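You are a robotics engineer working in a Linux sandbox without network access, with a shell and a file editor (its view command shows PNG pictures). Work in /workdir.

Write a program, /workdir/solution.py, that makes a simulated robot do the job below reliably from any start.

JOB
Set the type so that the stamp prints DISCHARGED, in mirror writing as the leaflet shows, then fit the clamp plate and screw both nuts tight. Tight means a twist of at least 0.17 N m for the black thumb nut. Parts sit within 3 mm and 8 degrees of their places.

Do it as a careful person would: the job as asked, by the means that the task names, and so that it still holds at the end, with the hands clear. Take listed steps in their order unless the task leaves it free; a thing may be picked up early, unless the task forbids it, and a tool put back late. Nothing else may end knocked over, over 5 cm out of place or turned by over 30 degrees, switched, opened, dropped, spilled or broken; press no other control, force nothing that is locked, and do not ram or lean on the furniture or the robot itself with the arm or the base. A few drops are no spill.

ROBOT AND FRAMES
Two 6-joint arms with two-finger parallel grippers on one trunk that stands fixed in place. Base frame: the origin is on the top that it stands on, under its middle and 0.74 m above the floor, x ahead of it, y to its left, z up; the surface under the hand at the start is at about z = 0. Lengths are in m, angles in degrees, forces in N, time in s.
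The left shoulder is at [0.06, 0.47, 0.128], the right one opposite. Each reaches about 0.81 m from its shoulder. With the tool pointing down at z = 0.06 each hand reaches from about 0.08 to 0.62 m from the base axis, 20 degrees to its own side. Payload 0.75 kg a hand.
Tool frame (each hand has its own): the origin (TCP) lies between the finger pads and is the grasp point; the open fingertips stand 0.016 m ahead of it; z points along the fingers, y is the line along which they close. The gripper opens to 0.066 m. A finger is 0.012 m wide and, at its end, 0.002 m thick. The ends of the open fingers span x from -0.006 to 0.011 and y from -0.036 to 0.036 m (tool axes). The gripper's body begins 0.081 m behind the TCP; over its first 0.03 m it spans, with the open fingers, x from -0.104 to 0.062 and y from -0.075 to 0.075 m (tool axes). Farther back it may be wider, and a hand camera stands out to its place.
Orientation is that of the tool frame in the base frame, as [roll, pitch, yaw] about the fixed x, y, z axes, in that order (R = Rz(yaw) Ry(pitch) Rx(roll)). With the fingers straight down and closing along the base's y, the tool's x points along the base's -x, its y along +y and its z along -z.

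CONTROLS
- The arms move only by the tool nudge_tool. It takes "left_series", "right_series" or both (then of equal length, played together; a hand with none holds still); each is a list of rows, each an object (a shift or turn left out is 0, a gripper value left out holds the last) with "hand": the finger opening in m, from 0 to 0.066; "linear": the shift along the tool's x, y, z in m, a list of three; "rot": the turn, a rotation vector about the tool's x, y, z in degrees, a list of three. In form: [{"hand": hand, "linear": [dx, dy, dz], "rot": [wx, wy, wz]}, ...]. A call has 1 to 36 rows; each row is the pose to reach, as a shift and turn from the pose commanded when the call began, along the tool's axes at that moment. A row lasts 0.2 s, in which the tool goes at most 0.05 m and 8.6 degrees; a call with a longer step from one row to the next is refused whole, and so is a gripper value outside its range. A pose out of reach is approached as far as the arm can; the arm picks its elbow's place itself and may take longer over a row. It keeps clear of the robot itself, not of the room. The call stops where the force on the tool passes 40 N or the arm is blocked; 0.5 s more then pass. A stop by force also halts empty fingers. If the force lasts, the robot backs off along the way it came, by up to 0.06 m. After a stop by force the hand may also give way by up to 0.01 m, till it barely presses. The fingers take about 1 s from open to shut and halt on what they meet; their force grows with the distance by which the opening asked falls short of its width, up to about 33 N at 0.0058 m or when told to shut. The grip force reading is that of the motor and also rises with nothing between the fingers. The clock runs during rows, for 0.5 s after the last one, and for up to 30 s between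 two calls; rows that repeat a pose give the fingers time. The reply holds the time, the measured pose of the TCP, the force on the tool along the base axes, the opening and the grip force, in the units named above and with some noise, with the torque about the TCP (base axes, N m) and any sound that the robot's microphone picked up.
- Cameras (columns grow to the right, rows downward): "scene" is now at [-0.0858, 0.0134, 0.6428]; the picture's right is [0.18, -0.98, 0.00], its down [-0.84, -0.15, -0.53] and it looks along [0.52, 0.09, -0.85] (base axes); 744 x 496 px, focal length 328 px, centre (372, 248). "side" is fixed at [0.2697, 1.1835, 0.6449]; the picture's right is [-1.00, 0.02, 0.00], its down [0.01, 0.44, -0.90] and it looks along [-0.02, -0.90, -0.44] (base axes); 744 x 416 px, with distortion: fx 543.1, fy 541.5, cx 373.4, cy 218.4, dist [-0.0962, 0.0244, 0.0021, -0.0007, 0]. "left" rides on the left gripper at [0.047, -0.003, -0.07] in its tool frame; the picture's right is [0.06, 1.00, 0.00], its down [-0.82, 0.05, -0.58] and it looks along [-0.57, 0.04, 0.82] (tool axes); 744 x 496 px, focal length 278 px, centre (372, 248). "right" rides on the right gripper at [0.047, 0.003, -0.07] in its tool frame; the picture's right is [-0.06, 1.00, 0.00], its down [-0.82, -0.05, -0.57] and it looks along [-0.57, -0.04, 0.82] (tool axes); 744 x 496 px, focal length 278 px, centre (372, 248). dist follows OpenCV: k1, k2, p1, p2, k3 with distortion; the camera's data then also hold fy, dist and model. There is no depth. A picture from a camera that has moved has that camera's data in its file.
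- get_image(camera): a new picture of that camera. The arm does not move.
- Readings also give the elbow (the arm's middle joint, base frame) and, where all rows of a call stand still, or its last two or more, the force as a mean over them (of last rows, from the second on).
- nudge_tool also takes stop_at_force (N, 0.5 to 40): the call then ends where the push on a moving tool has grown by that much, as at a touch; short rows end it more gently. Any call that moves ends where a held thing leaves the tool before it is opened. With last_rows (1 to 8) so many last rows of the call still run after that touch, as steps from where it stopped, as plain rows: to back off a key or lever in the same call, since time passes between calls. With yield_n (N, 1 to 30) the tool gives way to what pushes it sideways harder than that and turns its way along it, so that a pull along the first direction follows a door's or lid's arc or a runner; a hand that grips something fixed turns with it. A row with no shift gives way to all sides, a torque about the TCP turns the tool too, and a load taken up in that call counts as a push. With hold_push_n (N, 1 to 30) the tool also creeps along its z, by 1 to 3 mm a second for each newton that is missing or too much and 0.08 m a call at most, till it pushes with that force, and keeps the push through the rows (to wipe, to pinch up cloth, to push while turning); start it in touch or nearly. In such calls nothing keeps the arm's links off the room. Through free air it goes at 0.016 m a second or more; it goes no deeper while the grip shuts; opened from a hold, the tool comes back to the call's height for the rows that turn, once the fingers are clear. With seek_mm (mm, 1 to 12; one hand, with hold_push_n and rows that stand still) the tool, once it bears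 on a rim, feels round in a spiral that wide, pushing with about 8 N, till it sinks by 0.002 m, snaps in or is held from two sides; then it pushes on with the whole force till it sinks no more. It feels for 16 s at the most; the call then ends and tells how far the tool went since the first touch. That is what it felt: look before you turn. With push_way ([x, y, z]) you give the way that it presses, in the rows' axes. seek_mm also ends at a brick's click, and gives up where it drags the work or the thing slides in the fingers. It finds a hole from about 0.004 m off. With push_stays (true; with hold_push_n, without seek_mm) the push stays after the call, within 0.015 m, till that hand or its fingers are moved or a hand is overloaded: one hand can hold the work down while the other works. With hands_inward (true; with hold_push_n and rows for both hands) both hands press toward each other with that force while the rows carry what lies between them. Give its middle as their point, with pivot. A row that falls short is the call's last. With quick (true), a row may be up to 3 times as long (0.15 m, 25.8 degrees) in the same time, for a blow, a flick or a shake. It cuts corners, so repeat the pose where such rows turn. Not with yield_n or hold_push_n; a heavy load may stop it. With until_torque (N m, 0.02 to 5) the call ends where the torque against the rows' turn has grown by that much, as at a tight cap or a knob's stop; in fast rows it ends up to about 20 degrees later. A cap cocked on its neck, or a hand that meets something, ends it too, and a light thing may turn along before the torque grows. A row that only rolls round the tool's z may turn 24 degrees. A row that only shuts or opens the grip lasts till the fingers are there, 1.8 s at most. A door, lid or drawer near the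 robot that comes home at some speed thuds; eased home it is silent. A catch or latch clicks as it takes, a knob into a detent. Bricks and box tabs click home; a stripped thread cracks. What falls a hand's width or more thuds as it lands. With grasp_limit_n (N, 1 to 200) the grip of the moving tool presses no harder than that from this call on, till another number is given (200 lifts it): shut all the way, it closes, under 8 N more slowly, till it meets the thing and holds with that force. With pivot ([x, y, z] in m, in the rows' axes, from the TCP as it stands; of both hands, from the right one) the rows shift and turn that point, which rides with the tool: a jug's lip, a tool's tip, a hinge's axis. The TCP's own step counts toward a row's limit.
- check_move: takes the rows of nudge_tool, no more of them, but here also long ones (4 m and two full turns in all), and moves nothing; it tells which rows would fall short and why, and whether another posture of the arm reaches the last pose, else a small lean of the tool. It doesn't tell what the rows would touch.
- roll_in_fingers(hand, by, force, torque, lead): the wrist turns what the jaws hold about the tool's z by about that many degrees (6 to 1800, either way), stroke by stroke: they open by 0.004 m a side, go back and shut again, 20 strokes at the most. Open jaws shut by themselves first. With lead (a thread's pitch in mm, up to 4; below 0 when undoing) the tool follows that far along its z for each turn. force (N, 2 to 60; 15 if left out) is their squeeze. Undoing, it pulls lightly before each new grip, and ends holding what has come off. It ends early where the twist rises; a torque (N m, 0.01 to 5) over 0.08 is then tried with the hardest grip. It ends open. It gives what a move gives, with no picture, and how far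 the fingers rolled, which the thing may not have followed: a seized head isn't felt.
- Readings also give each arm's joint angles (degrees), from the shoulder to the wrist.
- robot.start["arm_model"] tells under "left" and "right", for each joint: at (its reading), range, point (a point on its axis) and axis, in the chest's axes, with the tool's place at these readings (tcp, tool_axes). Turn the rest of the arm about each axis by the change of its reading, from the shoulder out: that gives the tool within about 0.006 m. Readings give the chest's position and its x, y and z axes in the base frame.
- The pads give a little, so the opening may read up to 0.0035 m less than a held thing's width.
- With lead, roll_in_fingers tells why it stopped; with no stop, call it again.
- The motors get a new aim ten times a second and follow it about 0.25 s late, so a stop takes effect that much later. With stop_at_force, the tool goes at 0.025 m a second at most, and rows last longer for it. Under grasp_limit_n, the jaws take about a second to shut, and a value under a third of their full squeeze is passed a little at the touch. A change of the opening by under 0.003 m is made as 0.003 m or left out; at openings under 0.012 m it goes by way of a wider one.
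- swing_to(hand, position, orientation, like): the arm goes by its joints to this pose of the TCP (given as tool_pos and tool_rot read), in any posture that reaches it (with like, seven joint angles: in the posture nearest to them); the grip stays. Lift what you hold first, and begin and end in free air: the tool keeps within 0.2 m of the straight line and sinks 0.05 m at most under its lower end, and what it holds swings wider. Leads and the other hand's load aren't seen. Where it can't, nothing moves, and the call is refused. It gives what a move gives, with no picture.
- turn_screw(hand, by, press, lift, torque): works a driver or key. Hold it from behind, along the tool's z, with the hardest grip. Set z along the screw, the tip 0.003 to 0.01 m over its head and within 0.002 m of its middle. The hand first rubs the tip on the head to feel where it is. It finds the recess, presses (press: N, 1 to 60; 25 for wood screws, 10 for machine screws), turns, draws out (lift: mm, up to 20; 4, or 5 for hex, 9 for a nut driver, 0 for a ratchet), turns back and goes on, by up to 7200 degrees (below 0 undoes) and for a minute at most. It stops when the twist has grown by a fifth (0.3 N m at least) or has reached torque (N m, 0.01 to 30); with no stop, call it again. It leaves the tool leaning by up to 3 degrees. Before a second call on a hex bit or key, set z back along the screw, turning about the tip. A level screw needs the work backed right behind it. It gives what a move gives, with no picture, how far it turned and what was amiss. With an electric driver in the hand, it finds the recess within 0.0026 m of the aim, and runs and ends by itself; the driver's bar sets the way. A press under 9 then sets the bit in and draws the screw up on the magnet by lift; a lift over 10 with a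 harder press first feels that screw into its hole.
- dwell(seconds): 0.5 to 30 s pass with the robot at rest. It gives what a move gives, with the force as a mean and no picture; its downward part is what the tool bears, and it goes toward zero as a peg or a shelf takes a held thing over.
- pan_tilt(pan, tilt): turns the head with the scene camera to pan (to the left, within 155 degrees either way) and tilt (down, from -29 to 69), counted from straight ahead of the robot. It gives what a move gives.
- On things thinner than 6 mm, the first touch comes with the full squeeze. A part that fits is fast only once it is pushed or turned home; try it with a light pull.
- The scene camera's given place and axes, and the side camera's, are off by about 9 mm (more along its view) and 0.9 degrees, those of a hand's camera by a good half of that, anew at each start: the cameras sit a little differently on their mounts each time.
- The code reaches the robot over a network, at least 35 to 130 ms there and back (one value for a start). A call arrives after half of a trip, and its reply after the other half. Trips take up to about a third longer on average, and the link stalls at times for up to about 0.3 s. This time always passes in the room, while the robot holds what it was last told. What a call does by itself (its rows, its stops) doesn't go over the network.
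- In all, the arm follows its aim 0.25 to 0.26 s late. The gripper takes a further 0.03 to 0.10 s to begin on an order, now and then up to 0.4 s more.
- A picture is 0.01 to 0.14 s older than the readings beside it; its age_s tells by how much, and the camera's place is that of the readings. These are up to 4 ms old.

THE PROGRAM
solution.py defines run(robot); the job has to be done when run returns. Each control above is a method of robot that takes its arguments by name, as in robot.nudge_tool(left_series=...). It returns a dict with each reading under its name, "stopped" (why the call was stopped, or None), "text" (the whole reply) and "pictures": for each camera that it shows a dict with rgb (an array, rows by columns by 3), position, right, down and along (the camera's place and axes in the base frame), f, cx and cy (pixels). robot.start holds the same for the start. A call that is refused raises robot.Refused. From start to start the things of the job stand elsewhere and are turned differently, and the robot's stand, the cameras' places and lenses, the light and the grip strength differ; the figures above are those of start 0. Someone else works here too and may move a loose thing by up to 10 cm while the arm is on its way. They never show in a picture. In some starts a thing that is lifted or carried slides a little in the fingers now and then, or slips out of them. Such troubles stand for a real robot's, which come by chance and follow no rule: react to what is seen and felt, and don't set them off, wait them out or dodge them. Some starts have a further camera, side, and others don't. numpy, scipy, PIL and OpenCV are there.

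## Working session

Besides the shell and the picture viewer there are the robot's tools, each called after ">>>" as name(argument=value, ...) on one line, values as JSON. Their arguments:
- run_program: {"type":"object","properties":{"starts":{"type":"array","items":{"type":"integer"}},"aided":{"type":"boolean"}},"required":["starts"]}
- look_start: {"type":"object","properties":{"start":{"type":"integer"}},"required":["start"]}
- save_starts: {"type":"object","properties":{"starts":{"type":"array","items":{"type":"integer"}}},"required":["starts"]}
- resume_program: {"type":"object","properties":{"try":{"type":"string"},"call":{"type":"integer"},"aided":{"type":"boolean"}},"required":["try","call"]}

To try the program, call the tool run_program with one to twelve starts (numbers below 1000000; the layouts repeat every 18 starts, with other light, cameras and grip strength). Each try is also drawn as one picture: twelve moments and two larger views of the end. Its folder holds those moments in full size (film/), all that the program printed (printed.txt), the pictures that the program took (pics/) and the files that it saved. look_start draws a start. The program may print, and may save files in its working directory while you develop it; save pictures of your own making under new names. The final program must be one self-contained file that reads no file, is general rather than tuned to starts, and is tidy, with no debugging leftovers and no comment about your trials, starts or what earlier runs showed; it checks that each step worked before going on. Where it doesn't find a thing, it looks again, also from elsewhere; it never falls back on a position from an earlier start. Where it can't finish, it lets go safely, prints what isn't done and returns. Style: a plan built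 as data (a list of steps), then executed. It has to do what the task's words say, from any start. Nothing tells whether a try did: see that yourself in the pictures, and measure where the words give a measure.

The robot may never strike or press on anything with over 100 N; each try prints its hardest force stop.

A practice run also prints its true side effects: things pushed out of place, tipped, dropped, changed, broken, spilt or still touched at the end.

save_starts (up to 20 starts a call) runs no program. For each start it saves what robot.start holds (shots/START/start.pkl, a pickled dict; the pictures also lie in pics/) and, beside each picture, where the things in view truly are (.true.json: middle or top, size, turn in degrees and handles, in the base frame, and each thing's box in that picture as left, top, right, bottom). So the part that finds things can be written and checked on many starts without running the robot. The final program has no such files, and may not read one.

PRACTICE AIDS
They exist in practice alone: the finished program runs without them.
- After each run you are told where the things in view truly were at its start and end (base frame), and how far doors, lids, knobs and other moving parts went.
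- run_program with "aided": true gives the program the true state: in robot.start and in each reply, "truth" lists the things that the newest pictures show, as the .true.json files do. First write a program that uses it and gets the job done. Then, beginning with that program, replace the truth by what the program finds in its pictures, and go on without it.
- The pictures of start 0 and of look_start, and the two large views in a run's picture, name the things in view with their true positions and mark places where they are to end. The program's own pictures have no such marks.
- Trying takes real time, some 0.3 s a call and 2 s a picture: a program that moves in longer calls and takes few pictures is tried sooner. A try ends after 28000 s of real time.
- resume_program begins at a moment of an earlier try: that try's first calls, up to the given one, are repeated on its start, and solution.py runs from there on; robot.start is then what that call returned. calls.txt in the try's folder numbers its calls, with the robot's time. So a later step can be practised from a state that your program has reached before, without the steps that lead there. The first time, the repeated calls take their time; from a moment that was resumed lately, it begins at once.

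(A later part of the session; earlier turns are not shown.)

View /workdir/v/a.png

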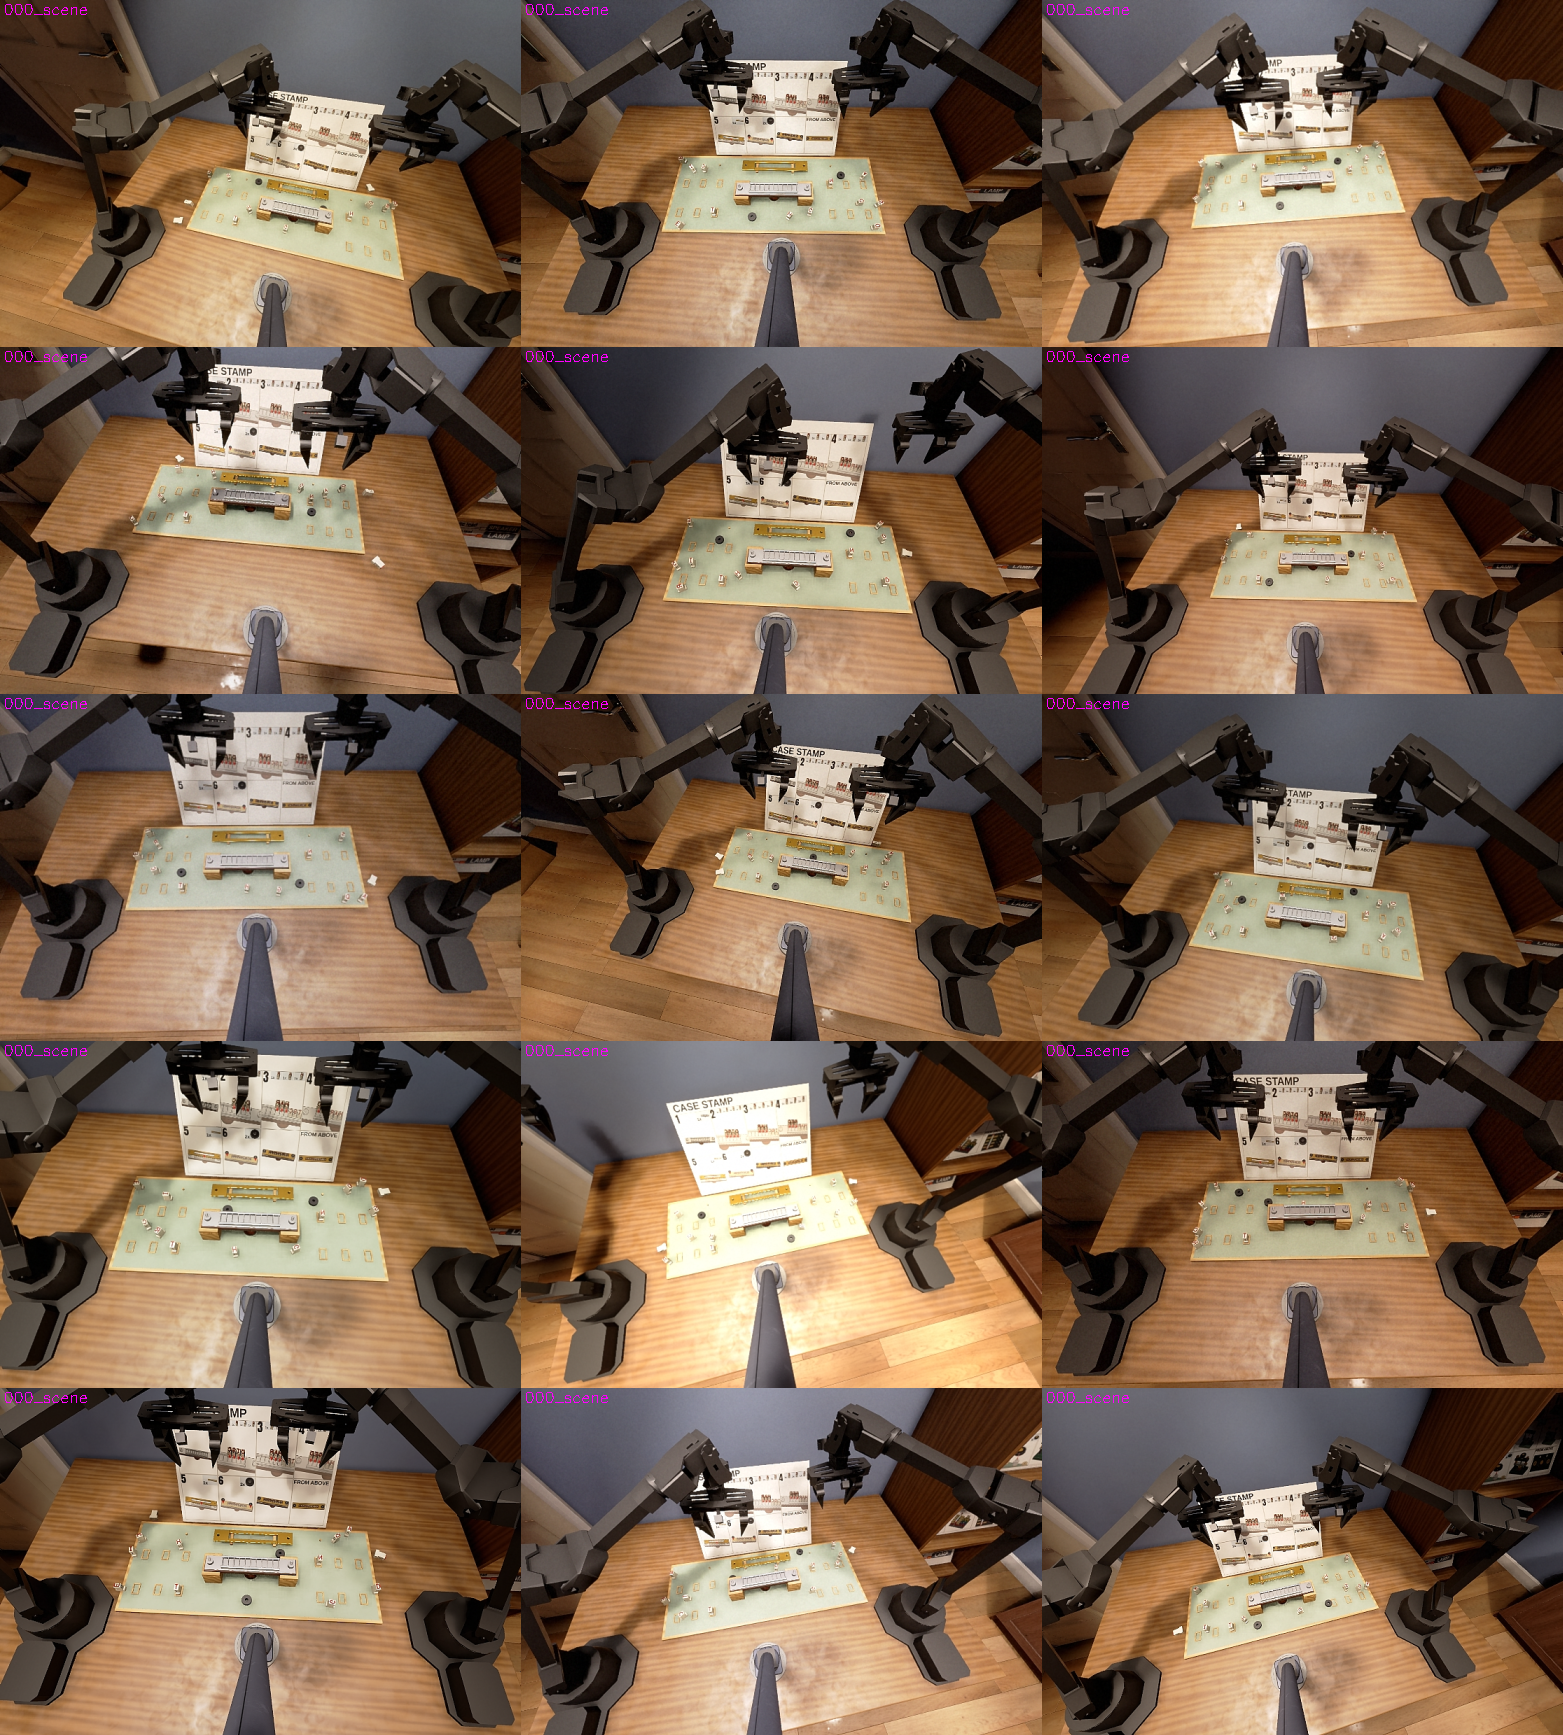

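View /workdir/v/b.png

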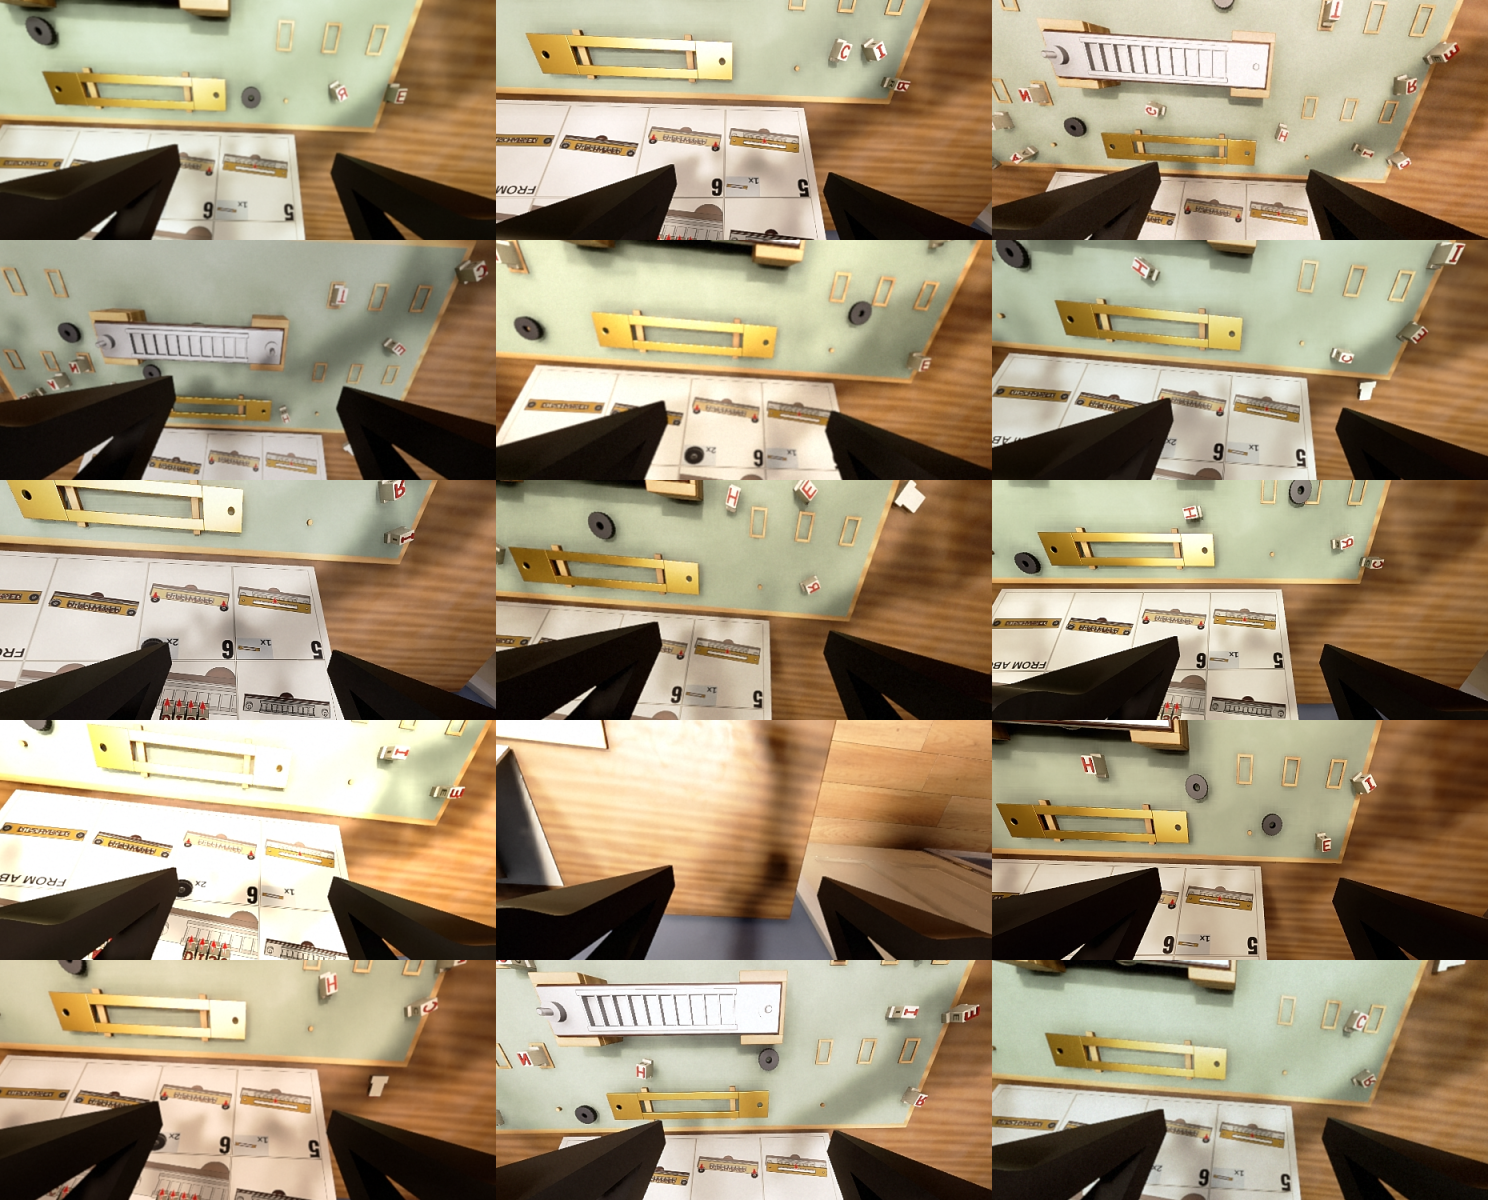

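```bash
cd /workdir; mkdir -p src; cat > src/kin0.py <<'E'
import numpy as np
from scipy.spatial.transform import Rotation as Rot
def pose(p=(0,0,0),R=None):
    T=np.eye(4); T[:3,3]=p
    if R is not None: T[:3,:3]=R
    return T
def rv(v): return Rot.from_rotvec(v).as_matrix()
def rz(d): return rv([0,0,np.radians(d)])
def ry(d): return rv([0,np.radians(d),0])
def rx(d): return rv([np.radians(d),0,0])
DOWN=np.diag([-1.,1,-1])
inv=np.linalg.inv
def read(r,h): return pose(r[h+'_tool_pos'],Rot.from_euler('xyz',r[h+'_tool_rot'],degrees=True).as_matrix())
J=[0,1,3,4,5,6]
class Kin:
    def __init__(s,start,h):
        m=start['arm_model'][h]
        s.q0=np.radians(np.array(m['at'])[J]); s.pt=np.array(m['point'])[J]+[0,0,.128]; s.ax=np.array(m['axis'])[J]; s.ax/=np.linalg.norm(s.ax,axis=1)[:,None]
        s.T0=pose(np.array(m['tcp'])+[0,0,.128],Rot.from_matrix(np.array(m['tool_axes']).T).as_matrix())
    def fk(s,q,jac=False):
        T=np.eye(4); A=[];P=[]
        for i in range(6):
            A.append(T[:3,:3]@s.ax[i]); P.append(T[:3,:3]@s.pt[i]+T[:3,3])
            R=rv(s.ax[i]*(q[i]-s.q0[i])); T=T@pose(s.pt[i]-R@s.pt[i],R)
        T=T@s.T0
        if not jac: return T
        A=np.array(A);P=np.array(P)
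        return T,np.vstack([np.cross(A,T[:3,3]-P).T,A.T])
    def ik(s,T,q):
        q=np.array(q,float)
        for _ in range(30):
            F,Jm=s.fk(q,True)
            e=np.r_[T[:3,3]-F[:3,3],Rot.from_matrix(T[:3,:3]@F[:3,:3].T).as_rotvec()]
            d=np.linalg.solve(Jm.T@Jm+1e-8*np.eye(6),Jm.T@e); q+=d*min(1,.4/max(1e-9,abs(d).max()))
            if abs(d).max()<1e-7: break
        return q
def qread(r,h): return np.radians(np.array(r[h+'_joint angles'])[J])
E
cat > solution.py <<'E'
import sys; sys.path.insert(0,'/workdir/src')
from kin0 import *
import pickle
def run(robot):
    log=[]; rng=np.random.default_rng(0)
    r=robot.start
    for h,p in [('left',[0.25,0.05,0.17]),('left',[0.25,0.28,0.12]),('right',[0.25,-0.05,0.17])]:
        K=Kin(robot.start,h)
        T=pose(p,rz(-90 if h=='left' else 90)@DOWN)
        r=robot.swing_to(hand=h,position=p,orientation=list(Rot.from_matrix(T[:3,:3]).as_euler('xyz',degrees=True)))
        q=K.ik(T,qread(r,h)); q00=q.copy()
        def rec(r,tag):
            log.append(dict(h=h,tag=tag,t=r['t'],qc=q.copy(),qr=K.ik(read(r,h),qread(r,h)),qj=qread(r,h),f=r[h+'_wrist_force']))
        rec(r,'swing')
        for k in range(3): r=robot.dwell(seconds=1.0); rec(r,'dwell')
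        sg=np.array([1,-1,1,1,-1,1.])
        for d in [0.15]*10+[-0.15]*18+[0.15]*12+[0,0]+[-2,0,2,0,-1,.5,-.25]:
            q=q+np.radians(d)*sg*np.array([1,1,1,2,2,2])
            N=K.fk(q); D=inv(T)@N; T=N
            row={'linear':list(D[:3,3]),'rot':list(np.degrees(Rot.from_matrix(D[:3,:3]).as_rotvec()))}
            r=robot.nudge_tool(**{h+'_series':[{'linear':list(np.array(row['linear'])/2),'rot':list(np.array(row['rot'])/2)},row]}); rec(r,'n')
    pickle.dump(log,open('log.pkl','wb'))
E
```

```text
(no output)
```

>>> run_program(starts=[0,5])

```text
start 0: the program ran to its end; ended at 161 s after 159 calls; force stops 0; side effects: none; picture: runs/003_start0/film.png
truly, at the start (base frame, m): letter d slug middle [0.355, -0.239, 0.025], turned 127.0 degrees; letter i slug middle [0.2, 0.381, 0.006], turned -85.0 degrees; letter s slug middle [0.183, -0.283, 0.025], turned -138.0 degrees; letter c slug middle [0.404, 0.284, 0.025], turned 98.0 degrees; letter h slug middle [0.345, 0.239, 0.025], turned 152.0 degrees; letter a slug middle [0.279, -0.251, 0.025], turned -109.0 degrees; letter r slug middle [0.404, 0.333, 0.025], turned -109.0 degrees; letter g slug middle [0.205, 0.008, 0.025], turned 62.0 degrees; letter e slug middle [0.352, 0.288, 0.025], turned -56.0 degrees; letter d slug middle [0.415, -0.291, 0.025], turned 41.0 degrees; brass clamp plate middle [0.395, 0.025, 0.021], turned -90.0 degrees; black thumb nut middle [0.292, 0.167, 0.016], turned -3.0 degrees; black thumb nut middle [0.247, -0.114, 0.016], turned -168.0 degrees; stamp holder middle [0.285, 0.025, 0.053], turned -90.0 degrees; letter n slug middle [0.33, -0.155, 0.025], turned -90.0 degrees; stamp board middle [0.305, 0.025, 0.032], turned -90.0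 degrees
truly, at the end (base frame, m): letter d slug middle [0.355, -0.239, 0.025], turned 127.0 degrees; letter i slug middle [0.2, 0.381, 0.006], turned -85.0 degrees; letter s slug middle [0.183, -0.283, 0.025], turned -138.0 degrees; letter c slug middle [0.404, 0.284, 0.025], turned 98.0 degrees; letter h slug middle [0.345, 0.239, 0.025], turned 152.0 degrees; letter a slug middle [0.279, -0.251, 0.025], turned -109.0 degrees; letter r slug middle [0.404, 0.333, 0.025], turned -109.0 degrees; letter g slug middle [0.205, 0.008, 0.025], turned 62.0 degrees; letter e slug middle [0.352, 0.288, 0.025], turned -56.0 degrees; letter d slug middle [0.415, -0.291, 0.025], turned 41.0 degrees; brass clamp plate middle [0.395, 0.025, 0.021], turned -90.0 degrees; black thumb nut middle [0.292, 0.167, 0.016], turned -3.0 degrees; black thumb nut middle [0.247, -0.114, 0.016], turned -168.0 degrees; letter t slug middle [0.23, 0.205, 0.025], turned -90.0 degrees; stamp holder middle [0.285, 0.025, 0.053], turned -90.0 degrees; stamp board middle [0.305, 0.025, 0.032], turned -90.0 degrees

start 5: the program ran to its end; ended at 165 s after 159 calls; force stops 0; side effects: none; picture: runs/003_start5/film.png
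truly, at the start (base frame, m): letter d slug middle [0.147, -0.291, 0.025], turned 88.0 degrees; letter i slug middle [0.175, 0.247, 0.025], turned 101.0 degrees; letter s slug middle [0.33, -0.307, 0.025], turned 36.0 degrees; letter c slug middle [0.163, 0.289, 0.025], turned 134.0 degrees; letter h slug middle [0.145, 0.113, 0.025], turned 138.0 degrees; letter a slug middle [0.245, -0.383, 0.006], turned 135.0 degrees; letter r slug middle [0.102, 0.258, 0.025], turned 29.0 degrees; letter g slug middle [0.125, -0.046, 0.025], turned -43.0 degrees; letter e slug middle [0.305, 0.286, 0.025], turned -80.0 degrees; letter d slug middle [0.282, -0.308, 0.025], turned 109.0 degrees; brass clamp plate middle [0.295, -0.025, 0.021], turned -90.0 degrees; black thumb nut middle [0.254, 0.186, 0.016], turned 16.0 degrees; black thumb nut middle [0.3, -0.215, 0.016], turned -90.0 degrees; stamp holder middle [0.185, -0.025, 0.053], turned -90.0 degrees; stamp leaflet middle [0.445, -0.025, 0.133], turned -90.0 degrees; stamp board middle [0.205, -0.025, 0.032], turned -90.0 degrees
truly, at the end (base frame, m): letter d slug middle [0.147, -0.291, 0.025], turned 88.0 degrees; letter i slug middle [0.175, 0.247, 0.025], turned 101.0 degrees; letter s slug middle [0.33, -0.307, 0.025], turned 36.0 degrees; letter c slug middle [0.163, 0.289, 0.025], turned 134.0 degrees; letter h slug middle [0.145, 0.113, 0.025], turned 138.0 degrees; letter a slug middle [0.245, -0.383, 0.006], turned 135.0 degrees; letter r slug middle [0.102, 0.258, 0.025], turned 29.0 degrees; letter g slug middle [0.125, -0.046, 0.025], turned -43.0 degrees; letter e slug middle [0.305, 0.286, 0.025], turned -80.0 degrees; letter d slug middle [0.282, -0.308, 0.025], turned 109.0 degrees; brass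 clamp plate middle [0.295, -0.025, 0.021], turned -90.0 degrees; black thumb nut middle [0.254, 0.186, 0.016], turned 16.0 degrees; black thumb nut middle [0.3, -0.215, 0.016], turned -90.0 degrees; stamp holder middle [0.185, -0.025, 0.053], turned -90.0 degrees; stamp board middle [0.205, -0.025, 0.032], turned -90.0 degrees; letter t slug middle [0.13, 0.155, 0.025], turned -90.0 degrees
```

```bash
cd /workdir; python3 -c "import matplotlib" ; cat > tools/plot.py <<'E'
import cv2,numpy as np
COL=[(0,0,255),(0,160,0),(255,0,0),(0,160,220),(200,0,200),(160,160,0),(0,0,0)]
def panel(series,title='',w=480,h=220,xy=False):
    im=np.full((h,w,3),255,np.uint8)
    S=[(np.arange(len(s)),np.array(s,float)) if not xy else (np.array(s[0],float),np.array(s[1],float)) for s in series]
    x0=min(s[0].min() for s in S);x1=max(s[0].max() for s in S);y0=min(s[1].min() for s in S);y1=max(s[1].max() for s in S)
    X=lambda x:(50+(x-x0)/(x1-x0+1e-12)*(w-60)); Y=lambda y:(h-15-(y-y0)/(y1-y0+1e-12)*(h-35))
    for y in np.linspace(y0,y1,5):
        cv2.line(im,(50,int(Y(y))),(w,int(Y(y))),(220,220,220)); cv2.putText(im,'%.3g'%y,(1,int(Y(y))+4),0,.38,(0,0,0))
    cv2.putText(im,'%.3g'%x0,(50,h-2),0,.38,(0,0,0));cv2.putText(im,'%.3g'%x1,(w-40,h-2),0,.38,(0,0,0))
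    for k,(x,y) in enumerate(S):
        P=np.c_[X(x),Y(y)].astype(np.int32)
        if xy!='dots': cv2.polylines(im,[P],False,COL[k%7],1,cv2.LINE_AA)
        for p in P: cv2.circle(im,tuple(map(int,p)),2,COL[k%7],-1)
    cv2.putText(im,title,(55,12),0,.45,(0,0,0))
    return im
def grid(ims,c):
    h=max(i.shape[0] for i in ims); w=max(i.shape[1] for i in ims); n=(len(ims)+c-1)//c
    o=np.zeros((n*h,c*w,3),np.uint8)
    for k,im in enumerate(ims):
        if im.ndim==2: im=cv2.cvtColor(im,cv2.COLOR_GRAY2BGR)
        o[k//c*h:k//c*h+im.shape[0],k%c*w:k%c*w+im.shape[1]]=im
    return o
E
python3 - <<'E'
import sys; sys.path[:0]=['tools','src']
from plot import *; import pickle
ims=[]
for j in range(6):
  for s in (0,5):
    L=pickle.load(open(f'runs/003_start{s}/log.pkl','rb'))
    n=len(L)//3
    ser=[np.degrees([l['qr'][j]-l['qc'][j] for l in L[k*n:k*n+n]]) for k in range(3)]
    ims.append(panel(ser,f'start {s} joint {j}: read - cmd',w=700,h=200))
cv2.imwrite('v/a.png',grid(ims,2))
print(np.degrees([l['qr']-l['qj'] for l in L[::20]]).round(2))
E
```

```text
[[ 0.01  0.01 -0.03 -0.01  0.    0.08]
 [-0.03  0.01  0.03  0.02  0.02  0.05]
 [ 0.02 -0.01  0.09  0.06 -0.09 -0.11]
 [ 0.06  0.03  0.06 -0.04 -0.09  0.03]
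 [ 0.02 -0.01  0.04  0.    0.01  0.02]
 [-0.03 -0.02  0.09  0.01 -0.05 -0.04]
 [ 0.03 -0.06 -0.01  0.07 -0.06 -0.03]
 [-0.03 -0.01  0.06  0.01  0.02  0.02]]Traceback (most recent call last):
  File "<string>", line 1, in <module>
    import matplotlib
ModuleNotFoundError: No module named 'matplotlib'
```

View /workdir/v/a.png

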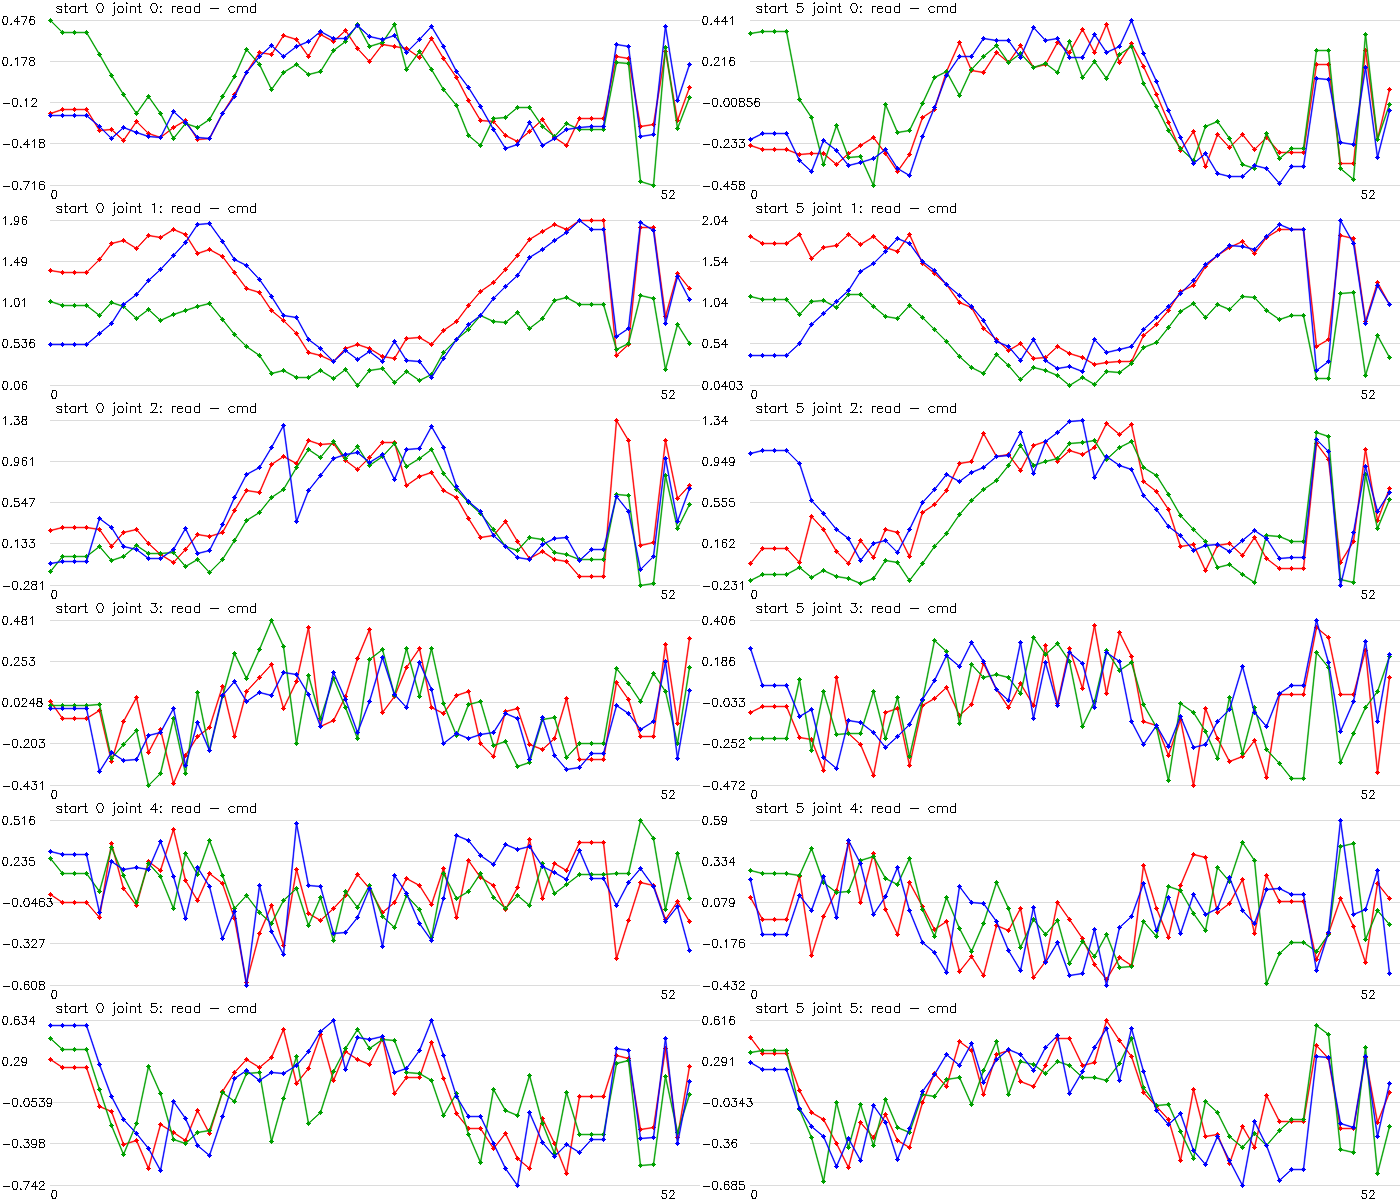

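```bash
cd /workdir; python3 - <<'E'
import pickle,numpy as np
np.set_printoptions(linewidth=200,suppress=True)
L=pickle.load(open(f'runs/003_start0/log.pkl','rb'))
n=len(L)//3
L=L[2*n:]
for l in L[2:44]: print(l['t'],np.degrees(l['qc']-L[0]['qc']).round(2),np.degrees(l['qr']-L[0]['qc']).round(2),np.degrees(l['qj']-L[0]['qj']).round(1),l['f'])
E
```

```text
111.9 [0. 0. 0. 0. 0. 0.] [-0.21  0.53 -0.05 -0.01  0.28  0.59] [ 0.   0.1  0.  -0.1  0.   0. ] [-0.2, 0.7, 0.1]
113.4 [0. 0. 0. 0. 0. 0.] [-0.21  0.53 -0.05 -0.01  0.28  0.59] [ 0.   0.1  0.  -0.1  0.   0. ] [0.7, 0.2, 1.0]
114.4 [ 0.15 -0.15  0.15  0.3  -0.3   0.3 ] [-0.14  0.51  0.54 -0.06 -0.42  0.57] [ 0.   0.1  0.5  0.  -0.6  0. ] [0.7, 0.9, 1.6]
115.3 [ 0.3 -0.3  0.3  0.6 -0.6  0.6] [-0.08  0.47  0.6   0.35 -0.37  0.6 ] [ 0.1  0.1  0.5  0.3 -0.5  0. ] [0.1, -1.3, 0.0]
116.3 [ 0.45 -0.45  0.45  0.9  -0.9   0.9 ] [ 0.15  0.53  0.56  0.6  -0.72  0.7 ] [ 0.3  0.1  0.5  0.6 -0.9  0.2] [1.3, 1.5, 0.2]
117.3 [ 0.6 -0.6  0.6  1.2 -1.2  1.2] [ 0.26  0.51  0.68  0.91 -1.01  0.89] [ 0.4  0.1  0.7  0.9 -1.2  0.3] [-0.1, 1.6, 1.0]
118.2 [ 0.75 -0.75  0.75  1.5  -1.5   1.5 ] [ 0.38  0.51  0.73  1.34 -1.32  1.06] [ 0.5  0.1  0.7  1.4 -1.5  0.5] [1.2, 1.5, 0.3]
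119.2 [ 0.9 -0.9  0.9  1.8 -1.8  1.8] [ 0.53  0.49  0.89  1.66 -1.43  1.18] [ 0.7  0.1  0.8  1.6 -1.6  0.6] [1.4, 2.7, 1.4]
120.2 [ 1.05 -1.05  1.05  2.1  -2.1   2.1 ] [ 0.87  0.5   1.13  2.09 -1.97  2.06] [ 1.   0.1  1.   2.1 -2.1  1.4] [0.4, 2.9, 0.5]
121.2 [ 1.2 -1.2  1.2  2.4 -2.4  2.4] [ 0.94  0.51  1.48  2.07 -2.56  2.21] [ 1.1  0.1  1.4  2.1 -2.7  1.6] [0.7, 3.4, 0.3]
122.2 [ 1.35 -1.35  1.35  2.7  -2.7   2.7 ] [ 0.97  0.56  1.38  2.61 -2.51  2.29] [ 1.1  0.1  1.4  2.6 -2.7  1.7] [1.5, 2.4, -0.3]
123.1 [ 1.5 -1.5  1.5  3.  -3.   3. ] [ 1.12  0.42  1.56  2.76 -2.94  2.5 ] [ 1.3  0.   1.6  2.7 -3.2  2. ] [1.9, 3.9, 2.1]
124.1 [ 1.35 -1.35  1.35  2.7  -2.7   2.7 ] [ 1.15  0.36  1.67  2.76 -2.99  2.53] [ 1.3 -0.1  1.7  2.7 -3.2  2. ] [1.3, 3.7, 0.2]
125.0 [ 1.2 -1.2  1.2  2.4 -2.4  2.4] [ 1.12  0.31  1.8   2.54 -2.51  2.55] [ 1.3 -0.1  1.7  2.5 -2.7  2. ] [0.0, 1.1, -1.3]
126.1 [ 1.05 -1.05  1.05  2.1  -2.1   2.1 ] [ 1.15  0.39  1.88  2.13 -2.71  2.31] [ 1.3 -0.1  1.9  2.1 -2.9  1.7] [1.1, 2.5, 0.6]
127.0 [ 0.9 -0.9  0.9  1.8 -1.8  1.8] [ 1.11  0.37  1.8   1.88 -1.73  1.93] [ 1.3 -0.1  1.8  1.9 -2.   1.4] [-0.6, -2.3, -1.2]
128.0 [ 0.75 -0.75  0.75  1.5  -1.5   1.5 ] [ 1.04  0.33  1.84  1.56 -1.74  1.69] [ 1.2 -0.1  1.8  1.5 -2.   1.1] [-1.1, -0.3, -0.1]
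128.9 [ 0.6 -0.6  0.6  1.2 -1.2  1.2] [ 0.81  0.27  1.92  1.39 -1.6   1.39] [ 1.  -0.1  1.8  1.4 -1.7  0.8] [-0.8, -0.5, -0.8]
129.9 [ 0.45 -0.45  0.45  0.9  -0.9   0.9 ] [ 0.73  0.39  0.81  1.08 -0.41  1.16] [ 0.9 -0.1  0.9  1.  -0.7  0.6] [-2.4, -2.7, -1.7]
130.9 [ 0.3 -0.3  0.3  0.6 -0.6  0.6] [ 0.62  0.28  0.97  0.67 -0.53  0.98] [ 0.8 -0.1  0.9  0.7 -0.7  0.4] [-1.0, -1.3, 0.6]
131.8 [ 0.15 -0.15  0.15  0.3  -0.3   0.3 ] [ 0.55  0.33  0.97  0.19 -0.24  0.84] [ 0.7 -0.1  0.9  0.2 -0.4  0.2] [-2.4, -3.0, -0.8]
132.8 [ 0.  0.  0. -0.  0.  0.] [ 0.34  0.33  0.99  0.19 -0.26  0.63] [ 0.5 -0.1  0.9  0.2 -0.4  0. ] [-0.6, -2.2, -1.2]
133.7 [-0.15  0.15 -0.15 -0.3   0.3  -0.3 ] [ 0.19  0.61  0.87 -0.26  0.05 -0.08] [ 0.3  0.2  0.9 -0.3 -0.2 -0.6] [-1.7, -2.0, -0.3]
134.7 [-0.3  0.3 -0.3 -0.6  0.6 -0.6] [ 0.13  0.66  0.75 -0.74  0.45 -0.11] [ 0.3  0.2  0.7 -0.7  0.3 -0.7] [-1.7, -4.0, -0.7]
135.7 [-0.45  0.45 -0.45 -0.9   0.9  -0.9 ] [-0.09  0.9   0.5  -0.87  0.95 -0.43] [ 0.   0.5  0.4 -0.9  0.9 -1. ] [-2.6, -2.1, -0.9]
136.7 [-0.6  0.6 -0.6 -1.2  1.2 -1.2] [-0.27  0.93  0.43 -0.93  0.85 -0.7 ] [-0.1  0.5  0.4 -1.   0.7 -1.2] [-0.4, -0.6, -1.1]
137.7 [-0.75  0.75 -0.75 -1.5   1.5  -1.5 ] [-0.39  1.31  0.03 -1.43  1.64 -1.31] [-0.2  0.8  0.1 -1.4  1.4 -1.9] [-1.7, -3.5, -1.4]
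138.6 [-0.9  0.9 -0.9 -1.8  1.8 -1.8] [-0.66  1.25  0.18 -1.8   1.81 -1.57] [-0.5  0.9  0.  -1.8  1.7 -2.2] [-2.2, -2.9, -0.2]
139.6 [-1.05  1.05 -1.05 -2.1   2.1  -2.1 ] [-0.72  1.38  0.04 -1.86  1.91 -1.72] [-0.6  0.9  0.  -1.9  1.7 -2.3] [-0.7, -1.3, -1.4]
140.5 [-1.2  1.2 -1.2 -2.4  2.4 -2.4] [-0.77  1.35  0.11 -2.3   2.1  -1.77] [-0.6  1.   0.  -2.3  1.9 -2.3] [-1.9, -2.2, -0.4]
141.5 [-1.05  1.05 -1.05 -2.1   2.1  -2.1 ] [-0.77  1.42  0.05 -2.3   2.08 -1.76] [-0.6  1.  -0.1 -2.3  2.  -2.3] [-2.4, -2.6, -0.6]
142.4 [-0.9  0.9 -0.9 -1.8  1.8 -1.8] [-0.79  1.48 -0.19 -1.95  2.21 -1.8 ] [-0.6  1.  -0.2 -2.   2.  -2.4] [-2.3, -3.3, 0.4]
143.4 [-0.75  0.75 -0.75 -1.5   1.5  -1.5 ] [-0.76  1.51 -0.19 -1.67  1.88 -1.67] [-0.6  1.  -0.2 -1.7  1.7 -2.2] [-1.1, -2.4, -0.9]
144.3 [-0.6  0.6 -0.6 -1.2  1.2 -1.2] [-0.75  1.47 -0.15 -1.35  1.47 -1.37] [-0.6  1.  -0.2 -1.3  1.3 -2. ] [-0.2, 0.0, 0.1]
145.3 [-0.45  0.45 -0.45 -0.9   0.9  -0.9 ] [-0.76  1.51 -0.24 -1.04  1.11 -1.3 ] [-0.6  1.1 -0.2 -1.1  0.8 -1.9] [0.4, 1.0, -0.3]
146.3 [-0.3  0.3 -0.3 -0.6  0.6 -0.6] [-0.75  1.49 -0.2  -0.63  0.95 -1.2 ] [-0.6  1.1 -0.2 -0.7  0.8 -1.7] [0.3, 1.9, -0.9]
147.3 [-0.15  0.15 -0.15 -0.3   0.3  -0.3 ] [-0.57  1.47 -0.16 -0.36  0.61 -1.04] [-0.4  1.1 -0.2 -0.4  0.5 -1.6] [1.3, 1.8, 0.2]
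148.2 [ 0.  0.  0. -0.  0.  0.] [-0.26  1.53 -0.02 -0.29  0.33 -0.13] [-0.1  1.1  0.  -0.4  0.1 -0.7] [0.6, 1.2, -0.3]
149.2 [ 0.15 -0.15  0.15  0.3  -0.3   0.3 ] [-0.28  1.48  0.27  0.24 -0.1  -0.09] [-0.1  1.1  0.2  0.2 -0.2 -0.7] [1.4, 2.4, 0.7]
150.2 [ 0.3 -0.3  0.3  0.6 -0.6  0.6] [-0.08  1.43  0.48  0.33 -0.44  0.1 ] [ 0.1  1.   0.4  0.4 -0.7 -0.4] [0.6, 1.6, -0.2]
151.1 [ 0.45 -0.45  0.45  0.9  -0.9   0.9 ] [ 0.13  1.37  0.65  0.55 -0.79  0.5 ] [ 0.3  1.   0.6  0.6 -0.9 -0.1] [1.0, 2.5, 0.2]
152.1 [ 0.6 -0.6  0.6  1.2 -1.2  1.2] [ 0.3   1.36  0.57  0.86 -0.89  0.73] [ 0.5  0.9  0.5  0.8 -1.1  0.2] [1.3, 2.9, -0.2]
```

```bash
cd /workdir; cat > solution.py <<'E'
import sys; sys.path.insert(0,'/workdir/src')
from kin0 import *
import pickle
np.set_printoptions(linewidth=200,suppress=True)
def run(robot):
    h='left'; p=[0.25,0.02,0.17]
    K=Kin(robot.start,h)
    T=pose(p,rz(-90)@DOWN)
    r=robot.swing_to(hand=h,position=p,orientation=list(Rot.from_matrix(T[:3,:3]).as_euler('xyz',degrees=True)))
    q0=K.ik(T,qread(r,h)); T0=T.copy()
    def go(Ts,tag):
        nonlocal T
        rows=[]
        for N in Ts:
            D=inv(T)@N; rows.append({'linear':list(D[:3,3]),'rot':list(np.degrees(Rot.from_matrix(D[:3,:3]).as_rotvec()))})
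        T=Ts[-1]
        r=robot.nudge_tool(**{h+'_series':rows})
        if tag: 
            M=read(r,h); qc=K.ik(T,q0)
            print(tag,((M[:3,3]-T[:3,3])*1e3).round(1),np.degrees(K.ik(M,q0)-qc).round(2))
    for k in range(8): go([pose([0,0,5e-5*(k%2)])@T0],'tiny')
    for k in range(8):
        go([pose([0,0,0.02])@T0],''); go([pose([0,0,0.02*(1-i/2)])@T0 for i in (1,2)],'down fast')
    for k in range(8):
        go([pose([0,0,0.02])@T0],''); go([pose([0,0,0.02*(1-i/15)])@T0 for i in range(1,16)],'down slow')
    for k in range(8):
        go([pose([0,0,0.02])@T0]*3+[pose([0,0,0.02*(1-i/15)])@T0 for i in range(1,16)],'updown slow')
    A=np.radians([.5,1.1,.8,.5,.5,.7])
    for k in range(8):
        go([K.fk(q0+A*(-1)**(i//2)*(1-i/24)) for i in range(25)],'dither')
    for k in range(8):
        go([K.fk(q0+2*A)]*3+[K.fk(q0+2*A*(1-i/15)) for i in range(16)],'joint ramp')
E
```

```text
(no output)
```

>>> run_program(starts=[0])

```text
start 0: the program ran to its end; ended at 169 s after 65 calls; force stops 0; side effects: none; picture: runs/004_start0/film.png
truly, at the start (base frame, m): letter d slug middle [0.355, -0.239, 0.025], turned 127.0 degrees; letter i slug middle [0.2, 0.381, 0.006], turned -85.0 degrees; letter s slug middle [0.183, -0.283, 0.025], turned -138.0 degrees; letter c slug middle [0.404, 0.284, 0.025], turned 98.0 degrees; letter h slug middle [0.345, 0.239, 0.025], turned 152.0 degrees; letter a slug middle [0.279, -0.251, 0.025], turned -109.0 degrees; letter r slug middle [0.404, 0.333, 0.025], turned -109.0 degrees; letter g slug middle [0.205, 0.008, 0.025], turned 62.0 degrees; letter e slug middle [0.352, 0.288, 0.025], turned -56.0 degrees; letter d slug middle [0.415, -0.291, 0.025], turned 41.0 degrees;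 brass clamp plate middle [0.395, 0.025, 0.021], turned -90.0 degrees; black thumb nut middle [0.292, 0.167, 0.016], turned -3.0 degrees; black thumb nut middle [0.247, -0.114, 0.016], turned -168.0 degrees; stamp holder middle [0.285, 0.025, 0.053], turned -90.0 degrees; letter n slug middle [0.33, -0.155, 0.025], turned -90.0 degrees; stamp board middle [0.305, 0.025, 0.032], turned -90.0 degrees
truly, at the end (base frame, m): letter d slug middle [0.355, -0.239, 0.025], turned 127.0 degrees; letter i slug middle [0.2, 0.381, 0.006], turned -85.0 degrees; letter s slug middle [0.183, -0.283, 0.025], turned -138.0 degrees; letter c slug middle [0.404, 0.284, 0.025], turned 98.0 degrees; letter h slug middle [0.345, 0.239, 0.025], turned 152.0 degrees; letter a slug middle [0.279, -0.251, 0.025], turned -109.0 degrees; letter r slug middle [0.404, 0.333, 0.025], turned -109.0 degrees; letter g slug middle [0.205, 0.008, 0.025], turned 62.0 degrees; letter e slug middle [0.352, 0.288, 0.025], turned -56.0 degrees; letter d slug middle [0.415, -0.291, 0.025], turned 41.0 degrees; brass clamp plate middle [0.395, 0.025, 0.021], turned -90.0 degrees; black thumb nut middle [0.292, 0.167, 0.016], turned -3.0 degrees; black thumb nut middle [0.247, -0.114, 0.016], turned -168.0 degrees; stamp holder middle [0.285, 0.025, 0.053], turned -90.0 degrees; stamp board middle [0.305, 0.025, 0.032], turned -90.0 degrees; letter t slug middle [0.23, 0.205, 0.025], turned -90.0 degrees
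down fast [ 2.5  0.8 -7.8] [-0.31  0.7   0.35  0.01 -0.29  0.19]
down fast [ 1.5  1.8 -9.4] [-0.24  0.66  0.73 -0.02 -0.31  0.17]
down fast [ 2.1  0.6 -5.6] [-0.26  0.7  -0.07  0.01  0.13  0.15]
down fast [ 2.   1.2 -7.6] [-0.28  0.75  0.23  0.02  0.    0.12]
down fast [ 2.1  0.8 -6.1] [-0.25  0.73 -0.03 -0.03  0.15  0.15]
down fast [ 1.8  1.6 -9.1] [-0.26  0.73  0.56 -0.02 -0.21  0.14]
down slow [ 2.   0.5 -6.5] [-0.24  0.72  0.08  0.01 -0.03  0.16]
down slow [ 2.   1.2 -7.3] [-0.28  0.75  0.18  0.02  0.06  0.12]
down slow [ 2.1  0.9 -7.1] [-0.25  0.72  0.19 -0.03 -0.05  0.15]
down slow [ 2.1  0.9 -7.5] [-0.25  0.72  0.27 -0.03 -0.13  0.15]
down slow [ 2.   0.6 -6.5] [-0.25  0.69  0.11  0.01 -0.04  0.16]
down slow [ 2.   0.8 -7.7] [-0.24  0.73  0.28 -0.03 -0.16  0.16]
down slow [ 1.8  1.5 -8.4] [-0.26  0.75  0.39 -0.02 -0.06  0.15]
down slow [ 2.2  0.6 -7.1] [-0.27  0.71  0.19  0.01 -0.15  0.13]
updown slow [ 2.2  0.6 -7.6] [-0.25  0.79  0.16 -0.03 -0.1   0.15]
updown slow [ 1.4 -0.2 -6.2] [-0.14  0.81 -0.14  0.01  0.09  0.16]
updown slow [ 1.4  0.4 -8.4] [-0.19  0.8   0.31  0.06 -0.21  0.11]
updown slow [ 1.4  0.5 -7.7] [-0.18  0.85  0.09  0.02  0.05  0.12]
updown slow [ 1.6  0.  -7.2] [-0.18  0.79  0.09  0.01 -0.12  0.13]
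updown slow [ 1.1  0.6 -8.5] [-0.15  0.8   0.32  0.02 -0.14  0.15]
updown slow [ 1.   0.9 -8.9] [-0.14  0.8   0.39 -0.02 -0.12  0.16]
updown slow [ 1.4  0.4 -7.5] [-0.19  0.79  0.14  0.06 -0.04  0.11]
dither [ -0.4  -0.2 -13.7] [ 0.09  1.28  0.54 -0.08 -0.33 -0.01]
dither [ -1.    2.2 -16.3] [ 0.04  1.35  0.93 -0.07 -0.04  0.15]
dither [ -0.7   1.9 -14.5] [-0.03  1.2   0.83  0.04 -0.06 -0.01]
dither [ -0.6   2.3 -13.1] [-0.    1.16  0.64 -0.1   0.23 -0.09]
dither [  0.8   1.6 -12.1] [-0.15  1.09  0.54 -0.03 -0.02 -0.14]
dither [ -0.1  -0.1 -12.5] [ 0.01  1.31  0.26  0.   -0.04 -0.18]
dither [ -0.3   1.6 -12.8] [-0.03  1.18  0.53 -0.02  0.13 -0.02]
dither [ -0.5   0.8 -11.3] [0.01 1.07 0.42 0.01 0.03 0.12]
joint ramp [ -4.    1.9 -21.9] [ 0.39  1.9   1.12 -0.09  0.08  0.42]
joint ramp [ -3.3   1.7 -22.1] [ 0.32  2.01  0.98 -0.09  0.11  0.45]
joint ramp [ -4.1   0.9 -21.5] [ 0.44  2.1   0.71 -0.09  0.29  0.47]
joint ramp [ -3.6   0.2 -20.4] [ 0.42  2.03  0.61 -0.08  0.15  0.14]
joint ramp [ -3.1   1.5 -21.3] [0.2  1.97 0.88 0.15 0.14 0.13]
joint ramp [ -4.3   1.4 -22.1] [ 0.42  2.09  0.85 -0.03  0.29  0.55]
joint ramp [ -4.1   1.8 -21.7] [0.31 1.9  1.09 0.13 0.1  0.44]
joint ramp [ -3.    1.6 -19.9] [ 0.26  1.88  0.76 -0.02  0.27  0.29]
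```

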